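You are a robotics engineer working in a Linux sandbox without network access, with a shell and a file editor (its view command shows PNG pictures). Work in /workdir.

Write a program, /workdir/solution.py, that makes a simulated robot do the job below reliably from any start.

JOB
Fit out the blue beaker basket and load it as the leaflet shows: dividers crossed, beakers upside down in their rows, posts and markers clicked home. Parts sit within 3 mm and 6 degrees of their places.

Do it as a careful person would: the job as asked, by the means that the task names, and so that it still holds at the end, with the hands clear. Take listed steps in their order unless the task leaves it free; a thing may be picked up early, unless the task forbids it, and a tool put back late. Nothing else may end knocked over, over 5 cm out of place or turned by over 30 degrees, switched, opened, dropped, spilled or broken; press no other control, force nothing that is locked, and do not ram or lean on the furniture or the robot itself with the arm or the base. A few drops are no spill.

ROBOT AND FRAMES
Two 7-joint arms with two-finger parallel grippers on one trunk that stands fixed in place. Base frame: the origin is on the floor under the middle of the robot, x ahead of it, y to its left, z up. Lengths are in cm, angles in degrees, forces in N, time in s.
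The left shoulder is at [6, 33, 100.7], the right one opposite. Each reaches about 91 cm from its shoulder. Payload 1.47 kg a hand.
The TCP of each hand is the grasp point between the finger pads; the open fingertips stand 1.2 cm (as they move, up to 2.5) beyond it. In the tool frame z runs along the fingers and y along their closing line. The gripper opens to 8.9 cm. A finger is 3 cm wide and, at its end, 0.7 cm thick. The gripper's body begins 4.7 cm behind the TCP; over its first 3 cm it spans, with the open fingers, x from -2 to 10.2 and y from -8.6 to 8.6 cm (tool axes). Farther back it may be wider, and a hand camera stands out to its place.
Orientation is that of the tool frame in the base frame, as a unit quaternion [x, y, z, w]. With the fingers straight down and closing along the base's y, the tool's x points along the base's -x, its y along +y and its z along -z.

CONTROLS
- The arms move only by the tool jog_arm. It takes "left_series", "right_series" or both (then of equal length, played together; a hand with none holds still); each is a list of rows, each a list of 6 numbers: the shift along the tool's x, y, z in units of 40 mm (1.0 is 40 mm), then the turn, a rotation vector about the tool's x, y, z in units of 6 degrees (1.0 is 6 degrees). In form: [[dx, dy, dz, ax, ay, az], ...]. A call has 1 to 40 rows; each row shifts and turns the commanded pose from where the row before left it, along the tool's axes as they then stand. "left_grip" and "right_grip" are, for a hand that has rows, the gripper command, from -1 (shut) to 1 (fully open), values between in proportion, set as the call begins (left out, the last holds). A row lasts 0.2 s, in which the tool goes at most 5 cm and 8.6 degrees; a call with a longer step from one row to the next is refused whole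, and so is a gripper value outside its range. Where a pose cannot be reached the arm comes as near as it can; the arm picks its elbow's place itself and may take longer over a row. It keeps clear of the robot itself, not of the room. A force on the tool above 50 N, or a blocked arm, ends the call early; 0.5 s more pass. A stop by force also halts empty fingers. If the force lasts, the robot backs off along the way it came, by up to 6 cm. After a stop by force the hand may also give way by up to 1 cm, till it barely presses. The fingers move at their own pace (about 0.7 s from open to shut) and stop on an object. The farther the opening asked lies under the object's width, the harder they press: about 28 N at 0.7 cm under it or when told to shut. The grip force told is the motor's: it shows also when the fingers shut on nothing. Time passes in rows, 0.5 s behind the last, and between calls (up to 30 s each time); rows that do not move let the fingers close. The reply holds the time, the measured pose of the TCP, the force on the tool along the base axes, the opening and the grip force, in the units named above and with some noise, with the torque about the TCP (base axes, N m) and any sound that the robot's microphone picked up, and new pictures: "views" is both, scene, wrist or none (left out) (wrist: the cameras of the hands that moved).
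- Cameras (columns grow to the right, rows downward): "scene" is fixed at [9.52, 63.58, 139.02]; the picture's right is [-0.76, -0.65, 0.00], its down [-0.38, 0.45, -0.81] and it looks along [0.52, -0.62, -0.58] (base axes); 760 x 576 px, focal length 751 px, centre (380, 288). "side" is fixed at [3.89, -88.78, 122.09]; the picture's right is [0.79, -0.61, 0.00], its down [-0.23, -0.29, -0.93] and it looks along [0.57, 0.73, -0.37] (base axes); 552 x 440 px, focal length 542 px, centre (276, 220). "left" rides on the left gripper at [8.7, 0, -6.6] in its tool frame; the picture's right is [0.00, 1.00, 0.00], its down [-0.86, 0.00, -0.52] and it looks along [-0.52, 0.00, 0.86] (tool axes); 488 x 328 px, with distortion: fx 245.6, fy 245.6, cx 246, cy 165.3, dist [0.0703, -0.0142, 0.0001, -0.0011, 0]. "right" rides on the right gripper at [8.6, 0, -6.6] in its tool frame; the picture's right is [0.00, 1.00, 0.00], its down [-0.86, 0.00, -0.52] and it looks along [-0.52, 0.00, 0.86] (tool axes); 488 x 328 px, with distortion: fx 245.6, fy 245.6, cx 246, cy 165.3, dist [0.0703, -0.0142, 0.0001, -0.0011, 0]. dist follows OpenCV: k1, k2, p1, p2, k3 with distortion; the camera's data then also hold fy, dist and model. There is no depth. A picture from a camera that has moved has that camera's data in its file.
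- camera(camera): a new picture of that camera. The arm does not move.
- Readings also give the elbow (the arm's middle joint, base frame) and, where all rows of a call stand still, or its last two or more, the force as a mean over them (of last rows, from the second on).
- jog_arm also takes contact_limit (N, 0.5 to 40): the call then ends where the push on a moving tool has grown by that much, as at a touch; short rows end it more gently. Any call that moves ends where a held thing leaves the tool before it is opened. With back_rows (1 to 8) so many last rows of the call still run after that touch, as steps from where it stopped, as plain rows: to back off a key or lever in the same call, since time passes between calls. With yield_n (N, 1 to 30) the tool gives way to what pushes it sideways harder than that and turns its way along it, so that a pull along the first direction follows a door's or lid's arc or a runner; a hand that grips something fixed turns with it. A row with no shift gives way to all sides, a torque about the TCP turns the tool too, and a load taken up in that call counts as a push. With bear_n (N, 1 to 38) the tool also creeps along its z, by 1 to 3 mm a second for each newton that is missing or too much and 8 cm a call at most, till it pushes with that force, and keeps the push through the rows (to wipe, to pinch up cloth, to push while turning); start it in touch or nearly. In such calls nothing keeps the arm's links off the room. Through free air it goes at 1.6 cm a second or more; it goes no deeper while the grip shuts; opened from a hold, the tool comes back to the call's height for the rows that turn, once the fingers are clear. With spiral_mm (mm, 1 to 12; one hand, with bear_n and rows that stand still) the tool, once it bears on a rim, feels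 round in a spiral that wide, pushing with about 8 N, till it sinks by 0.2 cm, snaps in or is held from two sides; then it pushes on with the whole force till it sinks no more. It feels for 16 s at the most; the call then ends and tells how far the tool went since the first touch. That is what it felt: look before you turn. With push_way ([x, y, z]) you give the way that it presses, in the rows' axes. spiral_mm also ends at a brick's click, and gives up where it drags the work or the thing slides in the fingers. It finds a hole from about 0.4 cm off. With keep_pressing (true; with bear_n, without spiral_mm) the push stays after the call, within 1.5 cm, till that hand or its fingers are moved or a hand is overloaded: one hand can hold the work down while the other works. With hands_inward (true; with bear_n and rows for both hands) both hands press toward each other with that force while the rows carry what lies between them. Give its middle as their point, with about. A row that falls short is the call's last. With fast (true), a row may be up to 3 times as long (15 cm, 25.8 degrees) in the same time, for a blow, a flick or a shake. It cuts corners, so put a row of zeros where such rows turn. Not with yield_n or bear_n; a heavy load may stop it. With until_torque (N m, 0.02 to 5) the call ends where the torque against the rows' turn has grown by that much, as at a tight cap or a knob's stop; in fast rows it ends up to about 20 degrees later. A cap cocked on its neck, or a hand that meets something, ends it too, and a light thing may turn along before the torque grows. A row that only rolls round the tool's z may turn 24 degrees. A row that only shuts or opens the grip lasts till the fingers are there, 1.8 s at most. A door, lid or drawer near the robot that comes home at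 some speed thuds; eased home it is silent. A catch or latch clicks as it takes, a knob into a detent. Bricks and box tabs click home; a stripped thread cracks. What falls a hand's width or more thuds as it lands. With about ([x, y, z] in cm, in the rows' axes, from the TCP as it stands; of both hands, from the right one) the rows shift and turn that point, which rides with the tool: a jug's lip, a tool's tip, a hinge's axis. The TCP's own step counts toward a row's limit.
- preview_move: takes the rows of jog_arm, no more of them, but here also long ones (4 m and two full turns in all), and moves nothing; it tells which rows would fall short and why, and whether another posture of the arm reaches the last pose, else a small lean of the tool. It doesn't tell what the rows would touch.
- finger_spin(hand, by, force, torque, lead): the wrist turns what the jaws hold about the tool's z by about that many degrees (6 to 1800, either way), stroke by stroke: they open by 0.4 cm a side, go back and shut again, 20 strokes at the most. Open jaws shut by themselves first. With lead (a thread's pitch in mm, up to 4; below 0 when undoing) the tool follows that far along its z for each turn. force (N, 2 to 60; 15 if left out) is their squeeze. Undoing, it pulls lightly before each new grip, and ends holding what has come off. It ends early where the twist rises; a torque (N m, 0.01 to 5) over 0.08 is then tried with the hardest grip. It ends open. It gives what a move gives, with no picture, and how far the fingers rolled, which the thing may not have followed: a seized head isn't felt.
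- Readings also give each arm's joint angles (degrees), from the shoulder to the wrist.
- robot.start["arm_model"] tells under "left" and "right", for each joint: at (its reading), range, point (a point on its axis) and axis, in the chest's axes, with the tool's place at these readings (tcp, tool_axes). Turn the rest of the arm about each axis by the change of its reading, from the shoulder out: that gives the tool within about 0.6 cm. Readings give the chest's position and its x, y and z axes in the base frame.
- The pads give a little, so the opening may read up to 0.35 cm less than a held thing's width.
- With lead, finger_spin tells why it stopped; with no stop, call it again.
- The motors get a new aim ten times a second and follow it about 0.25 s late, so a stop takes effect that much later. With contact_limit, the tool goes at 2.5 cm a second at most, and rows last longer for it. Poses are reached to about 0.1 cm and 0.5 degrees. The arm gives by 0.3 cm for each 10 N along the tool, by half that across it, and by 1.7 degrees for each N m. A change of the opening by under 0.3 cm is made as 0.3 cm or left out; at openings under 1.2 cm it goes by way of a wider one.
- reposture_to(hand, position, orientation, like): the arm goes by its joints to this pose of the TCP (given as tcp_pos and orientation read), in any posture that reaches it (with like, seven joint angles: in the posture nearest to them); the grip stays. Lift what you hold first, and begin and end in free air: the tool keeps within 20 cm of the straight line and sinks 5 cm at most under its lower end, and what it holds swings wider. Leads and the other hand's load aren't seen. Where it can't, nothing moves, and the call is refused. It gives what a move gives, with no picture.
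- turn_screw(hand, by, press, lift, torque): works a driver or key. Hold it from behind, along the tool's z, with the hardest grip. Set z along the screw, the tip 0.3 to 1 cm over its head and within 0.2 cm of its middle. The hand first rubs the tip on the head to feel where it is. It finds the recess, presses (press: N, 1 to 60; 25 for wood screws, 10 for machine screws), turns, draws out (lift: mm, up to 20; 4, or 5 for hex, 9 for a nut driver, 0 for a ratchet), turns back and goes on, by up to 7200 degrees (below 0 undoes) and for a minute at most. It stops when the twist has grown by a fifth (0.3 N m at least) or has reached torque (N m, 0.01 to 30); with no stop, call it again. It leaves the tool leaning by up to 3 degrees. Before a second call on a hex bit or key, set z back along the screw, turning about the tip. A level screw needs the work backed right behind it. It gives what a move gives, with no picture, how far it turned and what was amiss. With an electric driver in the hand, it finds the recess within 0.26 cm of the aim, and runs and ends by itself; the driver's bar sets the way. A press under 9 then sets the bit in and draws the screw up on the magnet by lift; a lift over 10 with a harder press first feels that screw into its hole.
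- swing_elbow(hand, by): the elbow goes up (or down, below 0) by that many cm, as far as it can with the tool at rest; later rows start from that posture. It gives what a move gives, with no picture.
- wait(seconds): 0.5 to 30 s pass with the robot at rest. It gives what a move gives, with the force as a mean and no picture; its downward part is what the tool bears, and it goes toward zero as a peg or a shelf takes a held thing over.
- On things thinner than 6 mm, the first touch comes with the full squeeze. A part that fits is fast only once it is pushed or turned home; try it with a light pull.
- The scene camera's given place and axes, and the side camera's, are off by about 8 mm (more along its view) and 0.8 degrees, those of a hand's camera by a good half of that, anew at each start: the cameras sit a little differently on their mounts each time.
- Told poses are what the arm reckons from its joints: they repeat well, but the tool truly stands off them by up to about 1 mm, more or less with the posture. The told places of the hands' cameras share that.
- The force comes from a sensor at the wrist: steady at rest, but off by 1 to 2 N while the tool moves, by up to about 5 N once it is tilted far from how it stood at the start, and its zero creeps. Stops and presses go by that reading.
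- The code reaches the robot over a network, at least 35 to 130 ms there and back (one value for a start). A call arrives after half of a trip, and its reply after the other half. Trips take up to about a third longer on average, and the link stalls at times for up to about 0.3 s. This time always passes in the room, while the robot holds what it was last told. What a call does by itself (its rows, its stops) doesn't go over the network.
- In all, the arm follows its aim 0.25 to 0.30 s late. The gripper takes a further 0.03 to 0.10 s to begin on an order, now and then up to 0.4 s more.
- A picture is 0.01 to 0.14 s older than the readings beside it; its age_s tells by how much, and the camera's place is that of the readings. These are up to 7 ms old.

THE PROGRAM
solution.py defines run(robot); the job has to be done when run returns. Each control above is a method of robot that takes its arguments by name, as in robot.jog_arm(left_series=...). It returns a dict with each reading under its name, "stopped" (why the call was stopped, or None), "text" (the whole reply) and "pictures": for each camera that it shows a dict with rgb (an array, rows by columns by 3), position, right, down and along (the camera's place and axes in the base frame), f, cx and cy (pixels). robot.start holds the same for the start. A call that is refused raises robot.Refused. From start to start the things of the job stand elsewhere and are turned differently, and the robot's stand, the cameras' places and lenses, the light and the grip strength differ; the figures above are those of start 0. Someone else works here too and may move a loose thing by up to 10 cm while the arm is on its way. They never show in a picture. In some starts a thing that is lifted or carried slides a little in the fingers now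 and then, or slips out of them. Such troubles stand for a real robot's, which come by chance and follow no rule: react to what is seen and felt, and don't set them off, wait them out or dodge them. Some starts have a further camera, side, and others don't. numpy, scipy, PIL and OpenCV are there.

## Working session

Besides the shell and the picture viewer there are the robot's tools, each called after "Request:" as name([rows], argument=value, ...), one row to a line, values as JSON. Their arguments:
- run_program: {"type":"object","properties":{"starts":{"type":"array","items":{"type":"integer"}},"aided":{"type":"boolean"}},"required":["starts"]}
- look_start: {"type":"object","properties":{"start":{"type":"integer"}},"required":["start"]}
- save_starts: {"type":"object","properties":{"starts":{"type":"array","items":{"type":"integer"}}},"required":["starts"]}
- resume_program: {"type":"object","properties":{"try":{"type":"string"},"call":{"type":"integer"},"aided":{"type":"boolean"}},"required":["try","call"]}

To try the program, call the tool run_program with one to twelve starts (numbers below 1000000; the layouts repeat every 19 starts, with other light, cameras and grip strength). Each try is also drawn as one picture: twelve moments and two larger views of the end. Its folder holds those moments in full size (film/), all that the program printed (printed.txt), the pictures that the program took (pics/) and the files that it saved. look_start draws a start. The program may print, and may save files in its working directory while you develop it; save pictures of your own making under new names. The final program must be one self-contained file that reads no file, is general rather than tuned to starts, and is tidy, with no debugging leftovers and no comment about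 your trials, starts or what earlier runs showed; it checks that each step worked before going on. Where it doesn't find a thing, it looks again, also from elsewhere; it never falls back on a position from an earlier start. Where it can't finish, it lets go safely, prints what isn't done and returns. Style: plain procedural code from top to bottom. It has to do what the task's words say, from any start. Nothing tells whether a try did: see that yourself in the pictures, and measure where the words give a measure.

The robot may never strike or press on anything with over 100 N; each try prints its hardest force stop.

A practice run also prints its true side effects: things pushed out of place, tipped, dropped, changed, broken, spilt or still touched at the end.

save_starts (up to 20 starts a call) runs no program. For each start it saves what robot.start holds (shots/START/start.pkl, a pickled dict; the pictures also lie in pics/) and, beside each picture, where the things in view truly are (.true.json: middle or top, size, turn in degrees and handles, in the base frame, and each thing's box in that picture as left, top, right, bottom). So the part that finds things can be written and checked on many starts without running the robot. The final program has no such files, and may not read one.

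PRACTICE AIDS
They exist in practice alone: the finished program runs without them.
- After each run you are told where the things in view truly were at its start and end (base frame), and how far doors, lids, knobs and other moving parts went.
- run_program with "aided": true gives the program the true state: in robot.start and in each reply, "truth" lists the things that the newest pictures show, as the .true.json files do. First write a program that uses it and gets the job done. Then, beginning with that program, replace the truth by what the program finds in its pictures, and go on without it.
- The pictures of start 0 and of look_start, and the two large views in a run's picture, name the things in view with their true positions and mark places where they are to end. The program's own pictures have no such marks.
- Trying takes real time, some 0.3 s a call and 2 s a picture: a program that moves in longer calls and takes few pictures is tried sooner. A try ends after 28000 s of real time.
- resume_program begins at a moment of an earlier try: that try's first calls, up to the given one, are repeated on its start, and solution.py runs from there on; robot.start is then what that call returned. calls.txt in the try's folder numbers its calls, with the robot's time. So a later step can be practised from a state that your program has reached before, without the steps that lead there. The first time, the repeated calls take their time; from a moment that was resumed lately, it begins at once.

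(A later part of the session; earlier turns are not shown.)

```bash
cd /workdir && cat src/e_plan.py src/f_look.py
```

```text
# ---------------------------------------------------------------- planning grips

# How high above its place a part is held for a last look, and how far off the hand stops before it takes one.
HOVER = {"divider": 9.0, "beaker": 6.8, "post": 4.0, "marker": 4.0}
APPROACH = 6.5
# For round parts: how far from an end the fingers cross the axis, how far their tips reach beyond it, and how far
# they may stand to one side of it. The first of each is the best.
ROUND_GRIPS = {"beaker": ((1.8, 0.9), (0.9,), ()),
               "post": ((2.8, 1.2), (1.1, 0.5, 0.0), (-0.5, 0.5)),
               "marker": ((0.7, 0.4), (0.7, 0.35, 0.0), (-0.35, 0.35, -0.7, 0.7))}


def places():
    """What goes where in the basket's frame, in the leaflet's order."""
    wanted = [("white divider", shift(x, 0, FLOOR) @ turn("z", 90)) for x in (GROOVE, -GROOVE)]
    wanted += [("yellow divider", shift(0, y, FLOOR)) for y in (-GROOVE, GROOVE)]
    wanted += [(kind, shift(x, y, FLOOR)) for kind, x in zip(BEAKERS, (CELL, 0, -CELL)) for y in (-CELL, 0, CELL)]
    wanted += [("post", shift(x, y, POST_FOOT)) for x in (SOCKET, -SOCKET) for y in (-SOCKET, SOCKET)]
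    wanted += [(kind, shift(STUD_X, y, TAB_TOP)) for kind, y in zip(MARKERS, (-STUD_Y, STUD_Y))]
    return [{"kind": kind, "pose": pose, "thing": None, "tries": 0} for kind, pose in wanted]


def round_holds(kind):
    """Ways to take a round part across its axis: the pose of the point between the fingertips, a cost,
    and whether the part can be put into the basket so."""
    depths, beyonds, asides = ROUND_GRIPS[family(kind)]
    top = HEIGHT[kind]
    heights = {top - depths[0]: 0, top - depths[1]: 0.9, top / 2: 0.3, depths[0]: 0.4, depths[1]: 1.0}
    for pitch, height, (rank, beyond) in itertools.product(range(-180, 180, 5), heights, enumerate(beyonds)):
        placing = abs(pitch) <= 60 and height >= top / 2
        if placing and (rank == 0 or abs(pitch) >= 30) or pitch % 15 == 0:
            for aside in (0,) + (asides if abs(pitch) <= 45 and rank == 0 and height > top / 2 else ()):
                tips = shift(aside, 0, height) @ pointing(0, pitch) @ shift(z=beyond)
                yield tips, heights[height] + 0.5 * rank + 0.7 * abs(aside), placing


def divider_holds(kind):
    """Ways to take a divider, told as for a round part: by its faces over any edge, or by its two long edges."""
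    top = HEIGHT[kind]
    edges = [(shift(x, 0, top), abs(x) / 3, abs(x) <= 2) for x in (0, -2, 2, -6.5, 6.5, -9.5, 9.5)]
    edges += [(upside_down(kind) @ shift(x, 0, top), 0.3 + abs(x) / 8, False) for x in (0, -3.5, 3.5, -7, 7, -10, 10)]
    edges += [(shift(12.03 * way, 0, top / 2) @ turn("y", 90 * way), 1.5, False) for way in (-1, 1)]
    for (edge, cost, placing), (depth, shallow) in itertools.product(edges, ((3.0, 0), (1.2, 0.9), (0.2, 2.0))):
        for pitch in range(-45, 46, 5 if placing else 15):
            yield edge @ shift(z=-depth) @ pointing(0, pitch) @ shift(z=1.1), cost + shallow, placing and depth > 1
    for x, side, pitch, beyond in itertools.product((0, -3.5, 3.5, -7, 7, -10, 10), (-90, 90), range(-40, 41, 20), (1.3, 0.45)):
        for slant in (0, -20, 20):
            tips = turn("x", side + slant) @ pointing(0, pitch) @ shift(z=beyond + top / 2 * np.sin(np.radians(abs(slant))))
            yield shift(x, 0, top / 2) @ tips, 1.5 - beyond / 2 + abs(slant) / 15, False


@functools.cache
def grips(kind):
    """All the ways to take a part. Each has the tool's pose in the part's frame, and the fingers' widths."""
    found = []
    for tips, cost, placing in (divider_holds if kind in DIVIDERS else round_holds)(kind):
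        local = apply(inverse(tips), part_skin(kind))
        between = local[(np.abs(local[:, 0]) < 1.4) & (local[:, 2] < 0)]
        width = round(2 * np.abs(between[:, 1]).max(), 1)
        pose = tips @ shift(z=-fingertips(width))
        if between[:, 2].min() > -6.0 and clearances([pose], PALM_SKIN, [new_thing(kind, np.eye(4))])[0] > 0.6:
            found.append({"pose": pose, "width": width, "open": round(max(width + 1.3, 2.2), 1), "cost": cost, "placing": placing})
    return found


@functools.cache
def twists(kind, step=10):
    """The turns about its own axis that leave a part as it was."""
    return np.array([turn("z", angle) for angle in range(0, 360, 180 if kind in DIVIDERS else step)])


def backed(tools, by):
    """Tool poses drawn back from what they grip: as nearly straight up as open fingers can slide along it."""
    tools = np.array(tools)
    closing = tools[..., :3, 1]
    way = (0, 0, 1) - closing * closing[..., 2:] - 2 * np.abs(closing[..., 2:]) * tools[..., :3, 2]
    tools[..., :3, 3] += by * unit(way)
    return tools


def shutting(grip):
    """The hand's points as it begins and ends shutting, the fingers at their final length in both."""
    return hand_skin(grip["open"]) + (0, 0, fingertips(grip["width"]) - fingertips(grip["open"])), hand_skin(grip["width"])


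def tilt_cost(tools):
    tilt = apart(tools[..., :3, 2], np.array((0, 0, -1)))
    return np.where(tilt < 62, 0.5 * (tilt / 28) ** 2, np.inf)


def stances(job, hand, thing, poses, grip, things, tight=False):
    """The ways for a hand to come to a grip on a part that has one of some poses, and to go again. If it is `tight`,
    the fingertips may touch what it lies on, but mustn't catch on anything as they shut.
    Gives the part's pose turned to suit each, its cost, and the wrist's roll."""
    poses = (np.asarray(poses)[:, None] @ twists(thing["kind"])).reshape(-1, 4, 4)
    tools = poses @ grip["pose"]
    lever = poses[:, :3, :3] @ (middle(thing) - apply(grip["pose"], (0, 0, fingertips(grip["width"]) - 1)))
    costs = (tilt_cost(tools) + 0.15 * np.linalg.norm(lever[:, :2], axis=1)
             + np.maximum(arm_cost(job, hand, tools), arm_cost(job, hand, backed(tools, APPROACH))))
    for failed in job["failed"][hand]:
        distances = np.linalg.norm(tools[:, :3, 3] - failed[:3, 3], axis=1)
        costs += (distances < 4) + 3 * ((distances < 1.5) & (np.abs(tools[:, :3, 1] @ failed[:3, 1]) > 0.9))
    points, room = hand_skin(grip["open"]), np.full(len(tools), 9.0)
    first, least = (0.4, 0.08) if tight else (0, 0.25)
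    checks = [(points[::9], first, 0, things), (points, APPROACH, 3, things)]
    checks += [(points, back, 0, things) for back in (first, 1.5, 3.5, APPROACH)]
    checks += [(some, first, 0, without(things, job["table"])) for some in shutting(grip) if tight]
    for some, back, rise, near in checks:
        left = np.isfinite(costs) & (room > least)
        if left.any():
            room[left] = np.minimum(room[left], clearances(raised(backed(tools[left], back), rise), some, near, 1.3))
    costs = costs + np.where(room > least, np.maximum(1.3 - room, 0) ** 2, np.inf)
    usable = np.isfinite(costs)
    return poses[usable], costs[usable], arm_strain(job, hand, tools)[3][usable]


def least_tilt_cost(kind, poses, grip):
    return tilt_cost(np.asarray(poses)[:, None] @ twists(kind) @ grip["pose"]).min()


def ways_to_take(job, hand, thing, grip, things):
    """The stances for taking a part as it lies; they are kept until the next step of the work."""
    key = hand, id(grip), thing["pose"].tobytes(), sum(known["pose"] for known in things).tobytes()
    if key not in job["stances"]:
        job["stances"][key] = stances(job, hand, thing, [thing["pose"]], grip, without(things, thing), "fallen" in thing)
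    return job["stances"][key]


def plan_move(job, choices, goals, things, hands=HANDS, placing=True):
    """The best way for one hand to take one of some parts and set it down at one of some poses, or None."""
    best, kind = {"cost": np.inf}, choices[0]["kind"]
    at_goal = things if len(choices) > 1 else without(things, choices[0])
    bounds = [(grip["cost"] + least_tilt_cost(kind, [thing["pose"] for thing in choices], grip), least_tilt_cost(kind, goals, grip), grip)
              for grip in grips(kind) if grip["placing"] or not placing]
    for (to_take, to_put, grip), hand in itertools.product(sorted(bounds, key=lambda bound: bound[0] + bound[1]), hands):
        if to_take + to_put + 0.5 >= best["cost"]:
            break
        if len(choices) == 1 and not len(ways_to_take(job, hand, choices[0], grip, things)[0]):
            continue
        ends, end_costs, end_rolls = stances(job, hand, choices[0], goals, grip, at_goal, not placing)
        for thing in choices if len(ends) and to_take + end_costs.min() < best["cost"] else ():
            starts, start_costs, rolls = ways_to_take(job, hand, thing, grip, things)
            costs = (grip["cost"] + (start_costs + np.abs(rolls - present_roll(job, hand)) / 900)[:, None] + end_costs
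                     + np.abs(rolls[:, None] - end_rolls) / 200 + np.linalg.norm(ends[:, :3, 3] - position(thing), axis=1) / 100)
            if costs.size and costs.min() < best["cost"]:
                first, last = np.unravel_index(costs.argmin(), costs.shape)
                best = {"cost": costs.min(), "hand": hand, "thing": thing, "grip": grip, "start": starts[first], "end": ends[last]}
    return best if np.isfinite(best["cost"]) else None


def picks(job, thing, things):
    """All the ways to pick a part up, the best first."""
    found = []
    for grip, hand in itertools.product(grips(thing["kind"]), HANDS):
        if np.isfinite(least_tilt_cost(thing["kind"], [thing["pose"]], grip)):
            starts, costs, _ = ways_to_take(job, hand, thing, grip, things)
            if len(costs):
                found.append({"cost": grip["cost"] + costs.min(), "hand": hand, "thing": thing, "grip": grip,
                              "start": starts[costs.argmin()]})
    return sorted(found, key=lambda pick: pick["cost"])


def finishing_grips(job, hand, thing, goal):
    """The best grips with which a hand can put a part into its place, each with the whole cost of that."""
    found = []
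    for grip in grips(thing["kind"]):
        if grip["placing"] and least_tilt_cost(thing["kind"], [goal], grip) < 1.4:
            costs = stances(job, hand, thing, [goal], grip, without(job["things"], thing))[1]
            if len(costs):
                found.append((grip["cost"] + costs.min(), grip))
    return sorted(found, key=lambda pair: pair[0])[:40]


def second_grips(kind, held, width, offers):
    """Of some grips and their costs, those that the other hand can take on a part while the first holds it with the
    tool's pose `held` in the part's frame. Gives each with its pose turned to suit, the best first."""
    giver, found = [hand_at(held, width)], []
    for cost, grip in offers:
        tools = twists(kind, 30) @ grip["pose"]
        angles = apart(tools[:, :3, 2], held[:3, 2])
        room = np.where(np.abs(angles - 90) < 26, 9.0, 0)
        for step, ahead, away in ((9, 0, 0), (1, 0, 0), (1, 2, 0), (1, 4.5, 0), (1, 0, 2), (1, 0, 4.5)):
            left = room > 0.6
            if left.any():
                moved = shift(*(away * held[:3, 2])) @ tools[left] @ shift(z=-ahead)
                room[left] = np.minimum(room[left], clearances(moved, hand_skin(grip["open"])[::step], giver))
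        costs = cost + 2 * np.maximum(1.6 - room, 0) ** 2 + ((angles - 85) / 25) ** 2
        found += [(costs[k], {**grip, "pose": tools[k]}) for k in np.flatnonzero(room > 0.6)]
    return sorted(found, key=lambda pair: pair[0])


def meetings(job, thing, tools):
    """Poses low over the table at which both hands can hold a part, given their poses in its frame; the best first."""
    left, right = (tools[hand][:3, 2] for hand in HANDS)
    up, side = -unit(left + right), unit(right - left)
    frame = shift(*(tools["left"][:3, 3] + tools["right"][:3, 3]) / 2)
    frame[:3, :3] = np.c_[np.cross(side, up), side, up]
    choices = np.array(list(itertools.product((9, 15, 21), (-24, -12, 0, 12, 24), (7, 10, 13, 16, 19, 23), (-30, 0, 30), (0, -15))))
    poses = np.array([shift(job["table"]["pose"][0, 3] + x, y, job["level"] + z) @ turn("z", yaw) @ turn("y", pitch)
                      for x, y, z, yaw, pitch in choices]) @ inverse(frame)
    costs = choices[:, 2] / 6 + np.abs(choices[:, 3]) / 60 + np.abs(choices[:, 4]) / 30 + np.abs(choices[:, 0] - 15) / 12
    for hand in HANDS:
        costs += tilt_cost(poses @ tools[hand]) / 3
        costs += np.maximum(*(arm_cost(job, hand, poses @ tools[hand] @ shift(z=-back)) for back in (0, APPROACH)))
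    points = np.concatenate([apply(tools[hand], hand_skin(6.0)[::3]) for hand in HANDS] + [part_skin(thing["kind"])[::3]])
    for k in np.argsort(costs)[:np.isfinite(costs).sum()]:
        if clearances([poses[k]], points, without(job["things"], thing))[0] > 2.2:
            yield poses[k]


def plan_pass(job, hand, thing, held, width, finishing, twice):
    """A grip for the other hand on a part that this one holds, with which it can put the part into its place or,
    with `twice`, hand it back for that. Gives the cost and the grip, or None."""
    kind = thing["kind"]
    offers = [(grip["cost"], grip) for grip in grips(kind) if grip["cost"] < 1.3][::3] if twice else finishing[other(hand)]
    for cost, grip in second_grips(kind, held, width, offers)[:12]:
        if next(meetings(job, thing, {hand: held, other(hand): grip["pose"]}), None) is not None:
            if not twice or plan_pass(job, other(hand), thing, grip["pose"], grip["open"], finishing, False):
                return cost, grip
    return None


def plan_relay(job, thing, goal):
    """A way to pick a part up from which it can be passed from hand to hand and then put into its place, or None."""
    ways, best = picks(job, thing, job["things"]), {"cost": np.inf}
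    finishing = {hand: finishing_grips(job, hand, thing, goal) for hand in HANDS if ways}
    for twice, count in ((False, 30), (True, 5)):
        for way in [way for way in ways if finishing[way["hand"] if twice else other(way["hand"])]][:count]:
            if way["cost"] + 5 * twice < best["cost"]:
                passed = plan_pass(job, way["hand"], thing, way["grip"]["pose"], way["grip"]["open"], finishing, twice)
                if passed and way["cost"] + passed[0] + 5 * twice < best["cost"]:
                    best = {**way, "cost": way["cost"] + passed[0] + 5 * twice, "finishing": finishing}
    return best if np.isfinite(best["cost"]) else None


def spots(job, thing):
    """Some free level places on the tray and the table for a part to stand on, the most open ones first."""
    poses = on_table(job, 2.5, 0)
    inset = apply(inverse(job["table"]["pose"]), poses[:, :3, 3])
    poses = poses[(inset[:, 0] > 4) & (np.abs(inset[:, 1] + TABLE_LENGTH / 2) < TABLE_LENGTH / 2 - 7)]
    for tray in [thing for thing in job["things"] if thing["kind"] == "tray"]:
        poses = np.r_[poses, [tray["pose"] @ shift(x, y) for x in (-9, 0, 9) for y in (-8.2, 0, 8.2)]]
    others, radius = without(job["things"], thing), max(thing["shape"][0]["high"][0] + 0.4, 2.5)
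    column = skin([revolved([(radius, 0.2), (radius + 1, 4), (radius + 1, 10)], sides=12)], 1.5)
    poses = poses[clearances(poses, column, others) > 0.1]
    openness = np.minimum(gaps(poses[:, :3, 3] + (0, 0, 5), without(others, job["table"]), 12), 12)
    to_edge = np.minimum(apply(inverse(job["table"]["pose"]), poses[:, :3, 3])[:, 0], 10)
    return peaks(poses, 20 + openness + to_edge - np.linalg.norm(poses[:, :3, 3] - position(thing), axis=1) / 8, 7, 10)


def plan_aside(job, thing, goal=None, later=None):
    """A way to stand a beaker or a marker on a free spot. If there is a goal, it has to be able to go there from that
    spot, among the things as they are or as they will be `later`."""
    free = spots(job, thing) if thing["kind"] in BEAKERS + MARKERS else []
    for _ in range(3):
        plan = plan_move(job, [thing], free, job["things"], placing=False) if free else None
        if not plan or goal is None:
            return plan
        if plan_move(job, [new_thing(thing["kind"], plan["end"])], [goal], without(later or job["things"], thing)):
            return plan
        free = [spot for spot in free if np.linalg.norm(spot[:3, 3] - plan["end"][:3, 3]) > 9]
    return None


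def plan_laying(job, thing):
    """A way to lay a round part on its side on an open spot, with its top toward the robot."""
    radius = thing["shape"][0]["high"][0]
    goals = [shift(*spot[:3, 3]) @ shift(z=radius) @ turn("z", yaw) @ turn("y", 90) @ shift(*-middle(thing))
             for spot in spots(job, thing)[:3] for yaw in (150, 180, 210)]
    return plan_move(job, [thing], goals, job["things"], placing=False) if goals and thing["kind"] not in DIVIDERS else None


# ---------------------------------------------------------------- looking about

# Views of a hand's camera: the point that it faces, told from the basket's middle, its distance, yaw and pitch.
BASKET_VIEWS = {"right": ((0, 0, 36, -25, -10), (0, 0, 28, -15, 15), (0, 0, 33, -130, -5)),
                "left": ((0, 0, 36, 0, -10), (0, 0, 28, 10, 15), (0, 0, 33, 110, -5))}
TABLE_VIEWS = {"left": ((-2, 28, 40, 95, -10), (-8, 24, 40, 25, -10), (8, 24, 36, 25, 0)),
               "right": ((-4, -33, 36, -100, -5), (-5, -34, 36, -35, 0))}
OVERVIEWS = {"right": ((0, 0, 38, -25, -10), (0, 0, 36, -130, -5)), "left": ((0, 0, 38, 10, -10), (0, 0, 36, 110, -5))}


def look_about(job, views, swing=0, above=TALLEST):
    """Take pictures from some views, keeping above anything unknown that may stand on the table."""
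    pictures = []
    blanket = new_thing("blanket", shift(z=job["level"]), [box((0, 150), (-150, 150), (-9, above))])
    job["things"].append(blanket)
    for hand in views:
        park(job, other(hand))
        for x, y, distance, yaw, pitch in views[hand]:
            go_and_face(job, hand, job["centre"] + (x, y, 0), distance, yaw + swing, pitch)
            pictures.append(snap(job, hand))
    job["things"] = without(job["things"], blanket)
    return pictures


def look_around(job, point, distance, swing=0, above=TALLEST):
    """Take pictures of a point on the table from several sides."""
    x, y = point[:2] - job["centre"][:2]
    near, far = HANDS if point[1] > 0 else HANDS[::-1]
    side = 1 if near == "left" else -1
    views = {far: [(x, y, distance, -30 * side, 0)] if abs(point[1]) < 25 else [],
             near: [(x, y, distance, yaw * side, pitch) for yaw, pitch in ((-70, 0), (25, -15), (115, 0))]}
    return look_about(job, views, swing, above)


def measure_basket(job, pictures, guess):
    """Calibrate the hand cameras on the basket. Gives its pose, or None if the pictures don't agree on one."""
    balance_colours(job, guess, pictures)
    for picture in pictures:
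        develop(job, picture)
    if not all(seat_camera(job, hand, [picture for picture in pictures if picture["camera"] == hand]) for hand in HANDS):
        return None
    sightings = []
    for picture in pictures:
        develop(job, picture)
        basket = new_thing("basket", guess)
        match = fit(basket, [picture], [], (1, 1, 1, 1, 1, 2), (6, 4, 3, 2, 2)) if sightings else 0
        pose, match = (basket["pose"], match) if match > 0.75 else basket_in(picture, guess)
        if match > 0.7:
            sightings.append((picture, pose))
            guess = pose
    if len(sightings) < 5:
        return None
    pose, mismatch = calibrate(job, sightings)
    for picture in pictures:
        develop(job, picture)
    return pose if mismatch < 5 else None


def stands_upright(marker, pictures, things):
    """Whether the pictures bear out that a marker stands on its open end. If not, it needs a closer look."""
    trial, views = dict(marker), showing(marker, pictures, things, 30)
    if len(views) > 1:
        settle(trial, views, things)
    return len(views) > 1 and lean(trial["pose"]) < 6


def survey(job):
    """Find the basket, the scenery and the parts. Tells whether the basket was found."""
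    pictures = [new_picture(job, camera, shot) for camera, shot in job["robot"].start["pictures"].items()]
    for attempt in range(4):
        guess = rough_basket(pictures)
        job["centre"], job["level"] = guess[:3, 3], guess[2, 3]
        table = shift(*job["centre"]) @ shift(-24, 44, 0)
        job["things"] = [new_thing("wall", table), new_thing("leaflet", table @ shift(25, -57, 0))]
        if attempt == 0:
            park(job, "left", 50)
            park(job, "right", 300)
        pictures = look_about(job, BASKET_VIEWS, 15 * attempt)
        pose = measure_basket(job, pictures, guess)
        if pose is not None:
            job["basket"] = new_thing("basket", pose)
            job["centre"], job["level"] = pose[:3, 3].copy(), pose[2, 3]
            pictures += look_about(job, TABLE_VIEWS)
            job["things"] = [job["basket"]] + find_scenery(job["basket"], pictures)
            job["table"] = job["things"][1]
            for kind in PARTS:
                search_upright(job, kind, pictures, missing(job, kind), 0.3)
            groups = [[thing for thing in loose(job) if family(thing["kind"]) == name] for name in STANDS]
            job["things"] += [stand_under(group) for group in groups if len(group) > 1]
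            for marker in [thing for thing in loose(job) if thing["kind"] in MARKERS]:
                if not stands_upright(marker, pictures, without(job["things"], marker)):
                    forget(job, marker)
            find_all_fallen(job, pictures, 200)
            return True
        pictures = pictures[-2:] + [snap(job, "scene")]
    return False


def loose(job, kind=None):
    """The known parts that aren't in their places yet."""
    fitted = [place["thing"] for place in job["places"]]
    return [thing for thing in without(job["things"], *fitted) if thing["kind"] in PARTS and kind in (None, thing["kind"])]


def missing(job, kind):
    """How many parts of a kind have not been found."""
    return sum(place["kind"] == kind for place in job["places"]) - sum(thing["kind"] == kind for thing in job["things"])


def vacate(job, thing):
    for place in job["places"]:
        if place["thing"] is thing:
            place["thing"] = None


def forget(job, thing):
    vacate(job, thing)
    job["things"] = without(job["things"], thing)
    job["last seen"][thing["kind"]] = position(thing)


def goal_of(job, place):
    return job["basket"]["pose"] @ place["pose"]


def misplacement(job, thing, place):
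    """How far a part's middle is from its place, and by how much it is turned out of it."""
    goal = goal_of(job, place)
    angles = [apart(goal[:3, 2], thing["pose"][:3, 2])]
    if thing["kind"] in DIVIDERS:
        angles.append(90 - abs(90 - apart(goal[:3, 0], thing["pose"][:3, 0])))
    return np.linalg.norm(position(thing) - apply(goal, middle(thing))), max(angles)


def set_basket(job, pose):
    """The basket has a new pose, and so has all that is in it."""
    move = pose @ inverse(job["basket"]["pose"])
    for thing in [job["basket"]] + [place["thing"] for place in job["places"] if place["thing"] is not None]:
        thing["pose"] = move @ thing["pose"]


def follow_basket(job, pictures):
    """Bring the basket's pose up to date from some pictures. Tells whether they show it about where it was."""
    others = without(job["things"], job["basket"])
    basket = dict(job["basket"])
    match = fit(basket, pictures, others, (0.5, 0.5, 0, 0, 0, 1), (6, 4, 2, 2))
    rim = quality(new_thing("basket", basket["pose"], basket["shape"][GRID_BARS:]), pictures, others)
    if match + rim < 0.8 or rim < 0.4:
        return False
    set_basket(job, basket["pose"])
    return True


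def find_basket_again(job, pictures):
    """Look for the basket within a hand's length of where it was. Tells whether it was found."""
    if not follow_basket(job, pictures):
        pose = best_pose(BASKET_BLOCK, around(job["basket"]["pose"], 14, 1.0, range(-40, 41, 5)), pictures, [], 0.9)
        model = new_thing("basket", pose)
        poses = around(pose, 2.5, 0.25, range(-4, 5, 2))
        tries = [new_thing("basket", pose) for pose in peaks(poses, evidence(model, poses, pictures, [], 0.2), 0.9, 6)]
        marks = [fit(basket, pictures, [], (1, 1, 0, 0, 0, 2), (4, 3, 2, 2)) for basket in tries]
        if marks:
            set_basket(job, tries[np.argmax(marks)]["pose"])
    return follow_basket(job, pictures)


def check_known(job, pictures):
    """Measure anew the parts that a knock can move, and forget those that are no longer where they were."""
    movable = loose(job) + [place["thing"] for place in job["places"] if place["thing"] and place["kind"] in BEAKERS]
    for thing in movable:
        others, trial = without(job["things"], thing), dict(thing)
        if len(showing(thing, pictures, others, 12)) > 1:
            spread = (0.4, 0.4, 0.03, 0, 0, 1.0) if "fallen" not in thing else (0.3, 0.3, 0.2, 2, 2, 2)
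            if fit(trial, pictures, others, spread, (6, 4, 2, 2)) * body_likeness(trial, pictures, others) < 0.3:
                forget(job, thing)
            else:
                thing["pose"] = trial["pose"]


def check_beakers(job):
    """A beaker fills a place if it stands well within the limits there."""
    for place in job["places"]:
        if place["kind"] in BEAKERS:
            limit = 0.2 if place["tries"] < 3 else 0.26
            place["thing"] = next((thing for thing in job["things"] if thing["kind"] == place["kind"]
                                   and np.all(np.less(misplacement(job, thing, place), (limit, 4)))), None)


def find_fallen(job, kind, pictures, radius):
    """Search some pictures for a part that has fallen, and make sure of it from close by. Tells whether it was found."""
    tried = []
    for mark, thing in search_fallen(job, kind, pictures, job["last seen"].get(kind, job["centre"]), radius):
        spot = position(thing)
        if mark > 0.15 and len(tried) < 2 and all(np.linalg.norm(spot - earlier) > 6 for earlier in tried):
            tried.append(spot)
            top = apply(thing["pose"], part_skin(kind))[:, 2].max() - job["level"]
            distance = {"divider": 30, "marker": 17}.get(family(kind), 23) + spot[2] - job["level"]
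            close = look_around(job, spot, distance, 45, top + 1)
            views = close + showing(thing, pictures, job["things"], 12)[:3]
            for mark, found in search_fallen(job, kind, views, spot, HEIGHT[kind] + (10 if kind in DIVIDERS else 2))[:1]:
                if mark > 0.37:
                    settle(found, close, job["things"])
                    standing = kind not in DIVIDERS and lean(found["pose"]) < 6
                    found["pose"] = shift(*position(found) - middle(found)) if standing else found["pose"]
                    job["things"].append({**found, "fallen": True})
                    return True
    return False


def find_all_fallen(job, pictures, radius):
    for kind in PARTS:
        while missing(job, kind) and find_fallen(job, kind, pictures, radius):
            pass


def look_again(job, near, swing=0):
    """Things aren't where they were: look for them near a point, and then all over the table."""
    pictures = look_about(job, OVERVIEWS, swing, 16)
    find_basket_again(job, pictures)
    pictures = look_around(job, near, 36, swing, 16) + pictures
    for radius in (22, 200):
        if radius > 100:
            pictures += look_about(job, TABLE_VIEWS, swing, 16)
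        check_known(job, pictures)
        for kind in PARTS:
            if missing(job, kind) and kind not in MARKERS:
                search_upright(job, kind, pictures, missing(job, kind), 0.5, 3)
        find_all_fallen(job, pictures, radius)
        if not any(missing(job, kind) for kind in PARTS):
            break
    check_beakers(job)
```

```bash
cd /workdir && cat src/g_work.py
```

```text
# ---------------------------------------------------------------- taking and placing

def holds(job, hand):
    """Whether the fingers are as far apart as the held part is wide."""
    width = job["held"][hand]["grip"]["width"]
    return max(0.15, width - 0.65) < opening(job, hand) < width + 0.9


def close_on(job, hand, thing, grip):
    """Shut the fingers on a part, which centres itself between them. Tells whether they hold it."""
    miss = as_step(inverse(tool(job, hand)) @ thing["pose"] @ grip["pose"])
    set_fingers(job, hand, 0)
    thing["in hand"], thing["grip"] = nudge(miss * (1, 0, 1, 0, 1, 0)) @ inverse(grip["pose"]), grip
    job["held"][hand] = thing
    return holds(job, hand)


def let_go(job, hand):
    """Open the fingers and draw them back."""
    thing, job["held"][hand] = job["held"][hand], None
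    set_fingers(job, hand, thing["grip"]["open"])
    glide(job, hand, [backed(job["aim"][hand], 4.5)], 1.2)


def deepest(job, thing, grip):
    """The tool's pose for a grip on a fallen part: a little deeper, or else short of an edge that the fingers would clamp too."""
    tools = [backed(thing["pose"] @ grip["pose"], back) for back in np.arange(-0.15, 0.5, 0.05)]
    wide, shut = (clearances(tools, points, without(job["things"], thing)) for points in shutting(grip))
    return next(itertools.compress(tools, shut > np.minimum(wide - 0.05, 0.08)), tools[-1])


def take(job, plan):
    """Check that a part is where it was seen, grip it and lift it. Tells what went wrong, or None."""
    hand, thing, grip = plan["hand"], plan["thing"], plan["grip"]
    fallen = "fallen" in thing
    thing["pose"] = thing["came from"] = plan["start"]
    vacate(job, thing)
    watched = thing["kind"] in DIVIDERS and hand == "right" and not fallen
    if not watched:
        park(job, other(hand))
    set_fingers(job, hand, grip["open"])
    job["failed"][hand].append(thing["pose"] @ grip["pose"])
    trouble = travel(job, hand, backed(thing["pose"] @ grip["pose"], APPROACH))
    if trouble or not in_reach(job, hand, [thing["pose"] @ grip["pose"]]):
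        return trouble or NO_WAY
    if watched:
        stand_by(job, "left", thing["kind"])
    before, picture = position(thing), snap(job, hand)
    spread = (0.3, 0.3, 0.06, 1.0, 1.0, 1.0) if fallen else (0.3, 0.3, 0, 0, 0, 1.0 if thing["kind"] in DIVIDERS else 0)
    if showing(thing, [picture], job["things"], 20):
        match = fit(thing, [picture], job["things"], spread, (8, 5, 3, 2))
        if match < (0.25 if fallen else 0.4) or np.linalg.norm(position(thing) - before) > 0.6:
            return "not where it was seen"
    pose = deepest(job, thing, grip) if fallen else thing["pose"] @ grip["pose"]
    touched = glide(job, hand, [backed(pose, 4.0), pose], 0.4, contact_limit=4)
    if touched and np.linalg.norm(tool(job, hand)[:3, 3] - pose[:3, 3]) > (1.0 if fallen else 0.5):
        glide(job, hand, [backed(pose, APPROACH)], 1.2)
        return "the fingers met something"
    if not close_on(job, hand, thing, grip) or opening(job, hand) > 1.04 * grip["width"] + 0.06:
        let_go(job, hand)
        return "the fingers didn't close on it alone"
    glide(job, hand, [raised(job["aim"][hand], 3.0)], 0.6)
    if not holds(job, hand):
        return "lost"
    job["failed"][hand].pop()
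    return None


def stand_by(job, hand, kind):
    """Bring a hand to where its camera sees both the basket and a part that hangs over it, a divider from its side."""
    yaw = 10 if kind == "white divider" else 50
    go_and_face(job, hand, job["basket"]["pose"][:3, 3] + (0, 0, 8), 38, -yaw if hand == "left" else yaw, 20)


def measure_in_hand(job, hand, pictures):
    """Find how a part sits in the fingers, where it may have slid or swung, if the pictures show it well enough."""
    thing, frame = job["held"][hand], tool(job, hand) @ shift(z=1.2)
    frame = frame @ turn("y", np.degrees(np.arctan2(frame[2, 0], frame[2, 2])))
    loosely = (0.3, 0.03, 0.4, 0.3, 4.0 if "fallen" in thing else 1.5, 0.3)
    spread = loosely if "fallen" in thing or len(pictures) > 1 else (0.05, 0.03, 0.2, 0.3, 0.6, 0.3)
    others, tries = without(job["things"], thing), [dict(thing)]
    marks = [fit(tries[0], pictures, others, spread, (10, 6, 3, 2), frame)]
    if marks[0] < (0.62 if thing["kind"] in DIVIDERS else 0.5) and thing["kind"] not in MARKERS:
        slides = itertools.product(np.arange(-2, 2.1, 0.4), np.arange(-2, 3.7, 0.4), range(-45, 46, 3))
        steps = [(x, 0, z, 0, angle, 0) for x, z, angle in slides]
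        tries.append({**thing, "pose": best_pose(thing, frame @ nudge(steps) @ inverse(frame) @ thing["pose"], pictures, others, 0.3)})
        marks.append(fit(tries[1], pictures, others, loosely, (6, 4, 3, 2), frame) - 0.2)
    if max(marks) > 0.25:
        thing["pose"] = tries[np.argmax(marks)]["pose"]
        thing["in hand"] = inverse(tool(job, hand)) @ thing["pose"]


def overhang(marker, picture):
    """The share of a marker's colour that shows outside its outline, on a strip that runs down a picture through it."""
    centre = apply(inverse(picture["pose"]), position(marker))
    strip = apply(picture["pose"], 1.5 * (centre + [(x, y, 0) for x in (-0.4, 0, 0.4) for y in np.arange(-3, 3, 0.05)]))
    coloured = strip[likeness(marker["kind"], colours_at(picture, strip)) > 0.6]
    return (~hidden(coloured, {**picture, "own": []}, [marker])).sum() / (len(coloured) + 1)


def look_before_placing(job, hand, from_both):
    """Measure the basket and the part that hangs over it, with the other hand's camera too if need be.
    Tells what is wrong, or None."""
    thing, pictures = job["held"][hand], [snap(job, hand)]
    found = follow_basket(job, pictures)
    if from_both or not found:
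        stand_by(job, other(hand), thing["kind"])
        side, basket = snap(job, other(hand)), dict(job["basket"])
        side["own"].append(hand_at(tool(job, hand), opening(job, hand)))
        pictures.append(side)
        if not found:
            found = find_basket_again(job, pictures)
        elif fit(basket, [side], without(job["things"], job["basket"]), [0.2] * 6) > 0.5:
            side["pose"] = job["basket"]["pose"] @ inverse(basket["pose"]) @ side["pose"]
    if not (found and holds(job, hand)):
        return "lost" if found else "basket not found"
    measure_in_hand(job, hand, pictures)
    return ASKEW if thing["kind"] in MARKERS and overhang(thing, pictures[0]) > 0.12 else None


def carry(job, hand, pose):
    """Bring the held part to a pose. Tells what went wrong, or None."""
    goal = pose @ inverse(job["held"][hand]["in hand"])
    trouble = travel(job, hand, goal)
    if trouble == NO_WAY and strayed(job, hand):
        park(job, hand)
        trouble = travel(job, hand, goal)
    return trouble if holds(job, hand) else "lost"


def lead(job, hand, pose, step, limit):
    """Lead the held part straight to a pose, or until it touches. Tells why it stopped short, or None."""
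    return glide(job, hand, [pose @ inverse(job["held"][hand]["in hand"])], step, contact_limit=limit)


def height_over(job, hand, goal):
    return job["held"][hand]["pose"][2, 3] - goal[2, 3]


def ease_off(job, hand):
    """Stop pressing down."""
    if np.linalg.norm(force(job, hand)) > 4:
        glide(job, hand, [tool(job, hand)], 0.5)


def seat_beaker(job, hand, goal, attempt):
    """Stand a beaker on the basket's floor; do it over if the arm has come down a little to one side."""
    aim = goal
    for _ in range(3):
        if lead(job, hand, raised(aim, 0.8), 0.5, 4) or not lead(job, hand, raised(aim, -0.7), 0.2, 3):
            break
        miss = position(job["held"][hand])[:2] - goal[:2, 3]
        if np.linalg.norm(miss) < 0.09:
            break
        aim = shift(*-0.7 * miss) @ aim
    return height_over(job, hand, goal) < 0.6


def seat_divider(job, hand, goal, attempt):
    """A white divider has square corners and little play: one corner goes into its groove first and up to the wall."""
    rim, play = WALL_TOP - FLOOR, 0.45 if attempt % 3 else 0.2
    goal = goal @ shift(0, (0, 0, 0.12, -0.12)[attempt % 4])
    if job["held"][hand]["kind"] == "white divider":
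        way = np.sign(goal[1, 0] * (goal[0, 3] - job["basket"]["pose"][0, 3]))
        corner = shift(12.03 * way)
        tilt = corner @ turn("y", 3 * way) @ inverse(corner)
        for rise in (rim + 0.8, rim - 0.7):
            if lead(job, hand, goal @ shift(-play * way, 0, rise) @ tilt, 0.4, 4):
                return False
        lead(job, hand, goal @ shift(play * way, 0, rim - 0.7) @ tilt, 0.1, 4)
        goal = goal @ shift((play - 0.1) * way)
        if lead(job, hand, raised(goal, rim - 0.7), 0.15, 4):
            return False
    if not lead(job, hand, raised(goal, 0.8), 0.3, 7):
        lead(job, hand, raised(goal, -0.5), 0.15, 5)
    return height_over(job, hand, goal) < 0.35


def click_home(job, hand, goal, attempt):
    """Set a post into its socket or a marker onto its stud, feeling for it if need be, and push until it snaps.
    The hand gives way sideways, so as not to drag the basket along."""
    job["heard"], entered = "", 1.8 if job["held"][hand]["kind"] == "post" else 0.9
    lead(job, hand, raised(goal, 0.3), 0.25, 10)
    if height_over(job, hand, goal) > entered and attempt > 1:
        jog(job, hand, [[0.0] * 6] * 3, bear_n=10, spiral_mm=4, push_way=(-tool(job, hand)[2, :3]).tolist())
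        job["aim"][hand] = tool(job, hand)
    for _ in range(7):
        going_in = holds(job, hand) and -0.5 < height_over(job, hand, goal) < entered
        if "snap" in job["heard"] or not going_in or force(job, hand)[2] > 28:
            break
        if glide(job, hand, [shift(*0.035 * force(job, hand)[:2], -0.45) @ job["aim"][hand]], 0.15):
            break
    return "snap" in job["heard"]


def press_home(job, hand, thing):
    """Where the grip is too weak for the snap, let go and, if the part stays standing, push on its top with the
    lowest edge of the shut fingers. Tells whether it snapped."""
    park(job, other(hand))
    let_go(job, hand)
    if fit(thing, [snap(job, hand)], job["things"], (0.1, 0.1, 0.4, 0, 0, 0)) < 0.4:
        return False
    aim = job["aim"][hand]
    edge = apply(aim, (np.clip(-6 * aim[2, 0], -1.2, 1.2), 0, fingertips(0)))
    touching = shift(*(apply(thing["pose"], (0, 0, HEIGHT[thing["kind"]])) - edge)) @ aim
    if not glide(job, hand, [raised(touching, 1.5)], 0.8, contact_limit=4):
        set_fingers(job, hand, 0)
        glide(job, hand, [raised(touching, -2.5)], 0.2, contact_limit=30)
    glide(job, hand, [raised(job["aim"][hand], 4.0)], 1.2)
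    return "snap" in job["heard"]


def put(job, hand, place, twist):
    """Take the held part to its place, turned about its axis by `twist`, and seat it. Tells what went wrong, or None."""
    thing = job["held"][hand]
    seat = {"divider": seat_divider, "beaker": seat_beaker}.get(family(thing["kind"]), click_home)
    hover, trouble = HOVER[family(thing["kind"])], None
    for attempt in range(6):
        above = raised(goal_of(job, place) @ twist, hover)
        if trouble == "not seated":
            glide(job, hand, [above @ inverse(thing["in hand"])], 0.8)
        trouble = carry(job, hand, above)
        if trouble == NO_WAY:
            job["failed"][hand].append(goal_of(job, place) @ twist @ inverse(thing["in hand"]))
        trouble = trouble or look_before_placing(job, hand, thing["kind"] in DIVIDERS or attempt > 1)
        if trouble:
            return trouble
        goal = goal_of(job, place) @ twist
        if clearances([goal @ inverse(thing["in hand"])], hand_skin(thing["grip"]["width"]), without(job["things"], thing))[0] < -0.3:
            return ASKEW
        if np.linalg.norm(position(thing)[:2] - goal[:2, 3]) > 1.0 or lean(thing["pose"]) > 6:
            continue
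        lead(job, hand, raised(goal, hover - 0.7), 0.4, 4)
        seated = seat(job, hand, goal, attempt)
        sliding = force(job, hand)[2] > 4 and height_over(job, hand, goal) < (0.3 if attempt > 1 else -0.5)
        ease_off(job, hand)
        if not holds(job, hand):
            return "lost"
        if seated:
            let_go(job, hand)
            return finish(job, hand, thing, place)
        if sliding and seat is click_home:
            thing["pose"], thing["in hand"] = goal, inverse(tool(job, hand)) @ goal
            return finish(job, hand, thing, place) if press_home(job, hand, thing) else "no click"
        trouble = "not seated"
    return trouble or "basket keeps moving"


def finish(job, hand, thing, place):
    """Enter a seated part as being in its place; a beaker only if a picture shows it well within the limits there."""
    thing.pop("fallen", None)
    if thing["kind"] not in BEAKERS:
        thing["pose"], place["thing"] = goal_of(job, place), thing
        return None
    picture = snap(job, hand)
    follow_basket(job, [picture])
    thing["pose"] = shift(*position(thing)[:2], goal_of(job, place)[2, 3])
    if fit(thing, [picture], job["things"], (0.3, 0.3, 0, 0, 0, 0), (6, 4, 2, 2)) < 0.35:
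        return "not standing in its cell"
    check_beakers(job)
    return None


def set_down(job, hand, pose):
    """Lower the held part at a pose until it touches, and let it go. Tells what went wrong, or None."""
    thing = job["held"][hand]
    trouble = carry(job, hand, raised(pose, 3.0))
    if trouble:
        return trouble
    measure_in_hand(job, hand, [snap(job, hand)])
    lead(job, hand, raised(pose, -1.0), 0.2, 3)
    let_go(job, hand)
    if lean(pose) > 1 or np.linalg.norm(thing["pose"][:3, 3] - pose[:3, 3]) > 0.7:
        return "laid down"
    thing["pose"] = shift(*position(thing)[:2], pose[2, 3])
    thing.pop("fallen", None)
    return None


def give_up_hold(job, hand):
    """Free a hand after trouble: put what it holds back where it came from, or else down where it is."""
    thing = job["held"][hand]
    if holds(job, hand):
        glide(job, hand, [raised(job["aim"][hand], 3.0)], 0.8)
        back = raised(thing["came from"], 3.0)
        if np.isinf(tilt_cost(back @ inverse(thing["in hand"]))):
            back = shift(*(apply(back, middle(thing)) - position(thing))[:2]) @ thing["pose"]
        carry(job, hand, back)
    if holds(job, hand):
        drop = apply(thing["pose"], part_skin(thing["kind"]))[:, 2].min() - job["level"]
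        lead(job, hand, raised(thing["pose"], -drop - 0.5), 0.3, 3)
    let_go(job, hand)


def hand_over(job, giver, finishing):
    """Pass the held part to the other hand. Tells what went wrong, or None."""
    taker, thing = other(giver), job["held"][giver]
    held = inverse(thing["in hand"])
    passed = next(filter(None, (plan_pass(job, giver, thing, held, thing["grip"]["open"], finishing, twice) for twice in (False, True))), None)
    if passed is None:
        return "no way to pass it on"
    grip = passed[1]
    set_fingers(job, taker, grip["open"])
    trouble = "no place to meet"
    for pose in itertools.islice(meetings(job, thing, {giver: held, taker: grip["pose"]}), 0, 40, 8):
        park(job, taker)
        trouble = carry(job, giver, pose) or travel(job, taker, pose @ grip["pose"] @ shift(z=-APPROACH - 1))
        if trouble in (None, "lost"):
            break
    if trouble:
        return trouble
    pictures = [snap(job, hand) for hand in HANDS]
    for picture, hand in zip(pictures, HANDS[::-1]):
        picture["own"].append(hand_at(tool(job, hand), opening(job, hand)))
    if not holds(job, giver):
        return "lost"
    measure_in_hand(job, giver, pictures)
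    pose = thing["pose"] @ grip["pose"]
    if glide(job, taker, [pose @ shift(z=-5), pose], 0.5, contact_limit=4) or not close_on(job, taker, dict(thing), grip):
        job["held"][taker] = None
        set_fingers(job, taker, grip["open"])
        glide(job, taker, [pose @ shift(z=-APPROACH)], 1.2)
        return "the other hand missed it"
    job["held"][giver] = None
    set_fingers(job, giver, thing["grip"]["open"])
    thing.update(job["held"][taker])
    job["held"][taker] = thing
    glide(job, giver, [job["aim"][giver] @ shift(z=-APPROACH)], 1.2)
    park(job, giver)
    return None if holds(job, taker) else "lost"


def relay(job, plan, place):
    """Pick a part up, pass it from hand to hand until one can place it, and place it. Tells what went wrong, or None."""
    hand, thing = plan["hand"], plan["thing"]
    trouble = take(job, plan)
    for _ in range(3):
        trouble = trouble or hand_over(job, hand, plan["finishing"])
        if trouble:
            return trouble
        hand, goal = other(hand), goal_of(job, place)
        ends, costs, _ = stances(job, hand, thing, [goal], thing["grip"], without(job["things"], thing))
        if thing["grip"]["placing"] and len(ends):
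            return put(job, hand, place, inverse(goal) @ ends[costs.argmin()])
    return "no grip to place it with"


def move(job, plan):
    return take(job, plan) or set_down(job, plan["hand"], plan["end"])


def in_the_way(job, place):
    """The loose parts that take up room in a place or over it."""
    points = apply(goal_of(job, place), part_skin(place["kind"]))
    points = np.concatenate([points + (0, 0, rise) for rise in (0, 3, 6)])
    return [thing for thing in loose(job) if gaps(points, [thing]).min() < 0.3]


def neighbours(job, thing):
    """The beakers and loose markers that stand close around a part, the nearest first."""
    movable = [near for near in without(job["things"], thing) if near["kind"] in BEAKERS]
    movable += [near for near in without(loose(job), thing) if near["kind"] in MARKERS]
    distances = [gaps(apply(thing["pose"], part_skin(thing["kind"])), [near], 6.0).min() for near in movable]
    return [movable[k] for k in np.argsort(distances) if distances[k] < 5]


def hemmed_in(job):
    """A way to move a marker aside that the hands could no longer get at once the basket is loaded, or None."""
    later = without(job["things"], *[thing for thing in loose(job) if thing["kind"] not in MARKERS])
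    later += [new_thing(place["kind"], goal_of(job, place)) for place in job["places"] if place["kind"] not in MARKERS]
    for place in job["places"]:
        for marker in loose(job, place["kind"]) if place["kind"] in MARKERS else ():
            direct = plan_move(job, [marker], [goal_of(job, place)], later)
            if not direct or direct["cost"] > 6:
                plan = plan_aside(job, marker, goal_of(job, place), later)
                if plan:
                    return plan
    return None


def work_on(job, place):
    """One step toward filling a place. Gives the part that it dealt with, and what went wrong or None."""
    job["stances"] = {}
    blockers, choices, goal = in_the_way(job, place), loose(job, place["kind"]), goal_of(job, place)
    plan = hemmed_in(job) if place is job["places"][0] and place["tries"] < 4 else None
    if plan:
        return plan["thing"], move(job, plan)
    for blocker in blockers:
        if blocker["kind"] != place["kind"] or len(blockers) > 1:
            plan = plan_aside(job, blocker) or plan_laying(job, blocker)
            if plan:
                return blocker, move(job, plan)
    fallen = [thing for thing in choices if "fallen" in thing]
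    first = fallen[:1] if place["tries"] < 5 else without(choices, *fallen)
    choices = [thing for thing in blockers if thing["kind"] == place["kind"]][:1] or first or fallen[:1] or choices
    if not choices:
        place["tries"] += 2
        return None, "not found"
    plan = plan_move(job, choices, [goal], job["things"], ("right",)) if place["kind"] in DIVIDERS else None
    plan = plan or plan_move(job, choices, [goal], job["things"])
    if plan and (plan["cost"] < 7 or "fallen" not in plan["thing"]):
        return plan["thing"], take(job, plan) or put(job, plan["hand"], place, inverse(goal) @ plan["end"])
    return rescue(job, choices[0], place, plan)


def rescue(job, thing, place, direct):
    """One step for a part that no hand can well take straight to its place. Gives the same as work_on."""
    goal = goal_of(job, place)
    plan = plan_aside(job, thing, goal)
    if plan:
        return thing, move(job, plan)
    plan = plan_relay(job, thing, goal) if thing["kind"] not in MARKERS else None
    if plan:
        return thing, relay(job, plan, place)
    if direct:
        return thing, take(job, direct) or put(job, direct["hand"], place, inverse(goal) @ direct["end"])
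    plan = plan_laying(job, thing)
    plan = plan or next(filter(None, (plan_aside(job, neighbour) for neighbour in neighbours(job, thing))), None)
    if plan:
        return plan["thing"], move(job, plan)
    place["tries"] += 2
    return thing, "out of reach"


def recover(job, thing, place):
    """After trouble with a part: free the hands, and find out how things stand."""
    for hand in HANDS:
        if job["held"][hand] is not None:
            give_up_hold(job, hand)
    if thing is not None:
        forget(job, thing)
    look_again(job, job["last seen"].get((thing or place)["kind"], job["centre"]), 20 * (place["tries"] % 3))


def fill_places(job):
    """Work on the first open place until it is filled or has been tried too often, and so on."""
    while True:
        place = next((place for place in job["places"] if place["thing"] is None and place["tries"] < MOST_TRIES), None)
        if place is None:
            return
        while place["thing"] is None and place["tries"] < MOST_TRIES:
            place["tries"] += 1
            try:
                thing, trouble = work_on(job, place)
            except job["robot"].Refused as refusal:
                thing, trouble = None, str(refusal)
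            if trouble:
                print(f"{place['kind']}: {trouble}")
            if trouble and (trouble != NO_WAY or any(job["held"].values())):
                recover(job, thing, place)


def run(robot):
    job = {"robot": robot, "readings": dict(robot.start), "heard": "", "balance": {}, "things": [], "places": places(),
           "held": dict.fromkeys(HANDS), "failed": {hand: [] for hand in HANDS}, "last seen": {}, "chance": np.random.default_rng(0)}
    job["aim"] = {hand: tool(job, hand) for hand in HANDS}
    job["mount"] = {hand: inverse(tool(job, hand)) @ told_pose(robot.start["pictures"][hand]) for hand in HANDS}
    job["shoulder"] = {hand: np.add(robot.start["chest position"], robot.start["arm_model"][hand]["point"][1]) for hand in HANDS}
    if survey(job):
        for _ in range(3):
            fill_places(job)
            pictures = look_about(job, OVERVIEWS)
            follow_basket(job, pictures)
            check_known(job, pictures)
            check_beakers(job)
            if all(place["thing"] is not None or place["tries"] >= MOST_TRIES for place in job["places"]):
                break
    for hand in HANDS:
        park(job, hand)
    undone = [place["kind"] for place in job["places"] if place["thing"] is None]
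    print("Not done: " + ", ".join(undone) if undone else "The basket is fitted out and loaded.")
```

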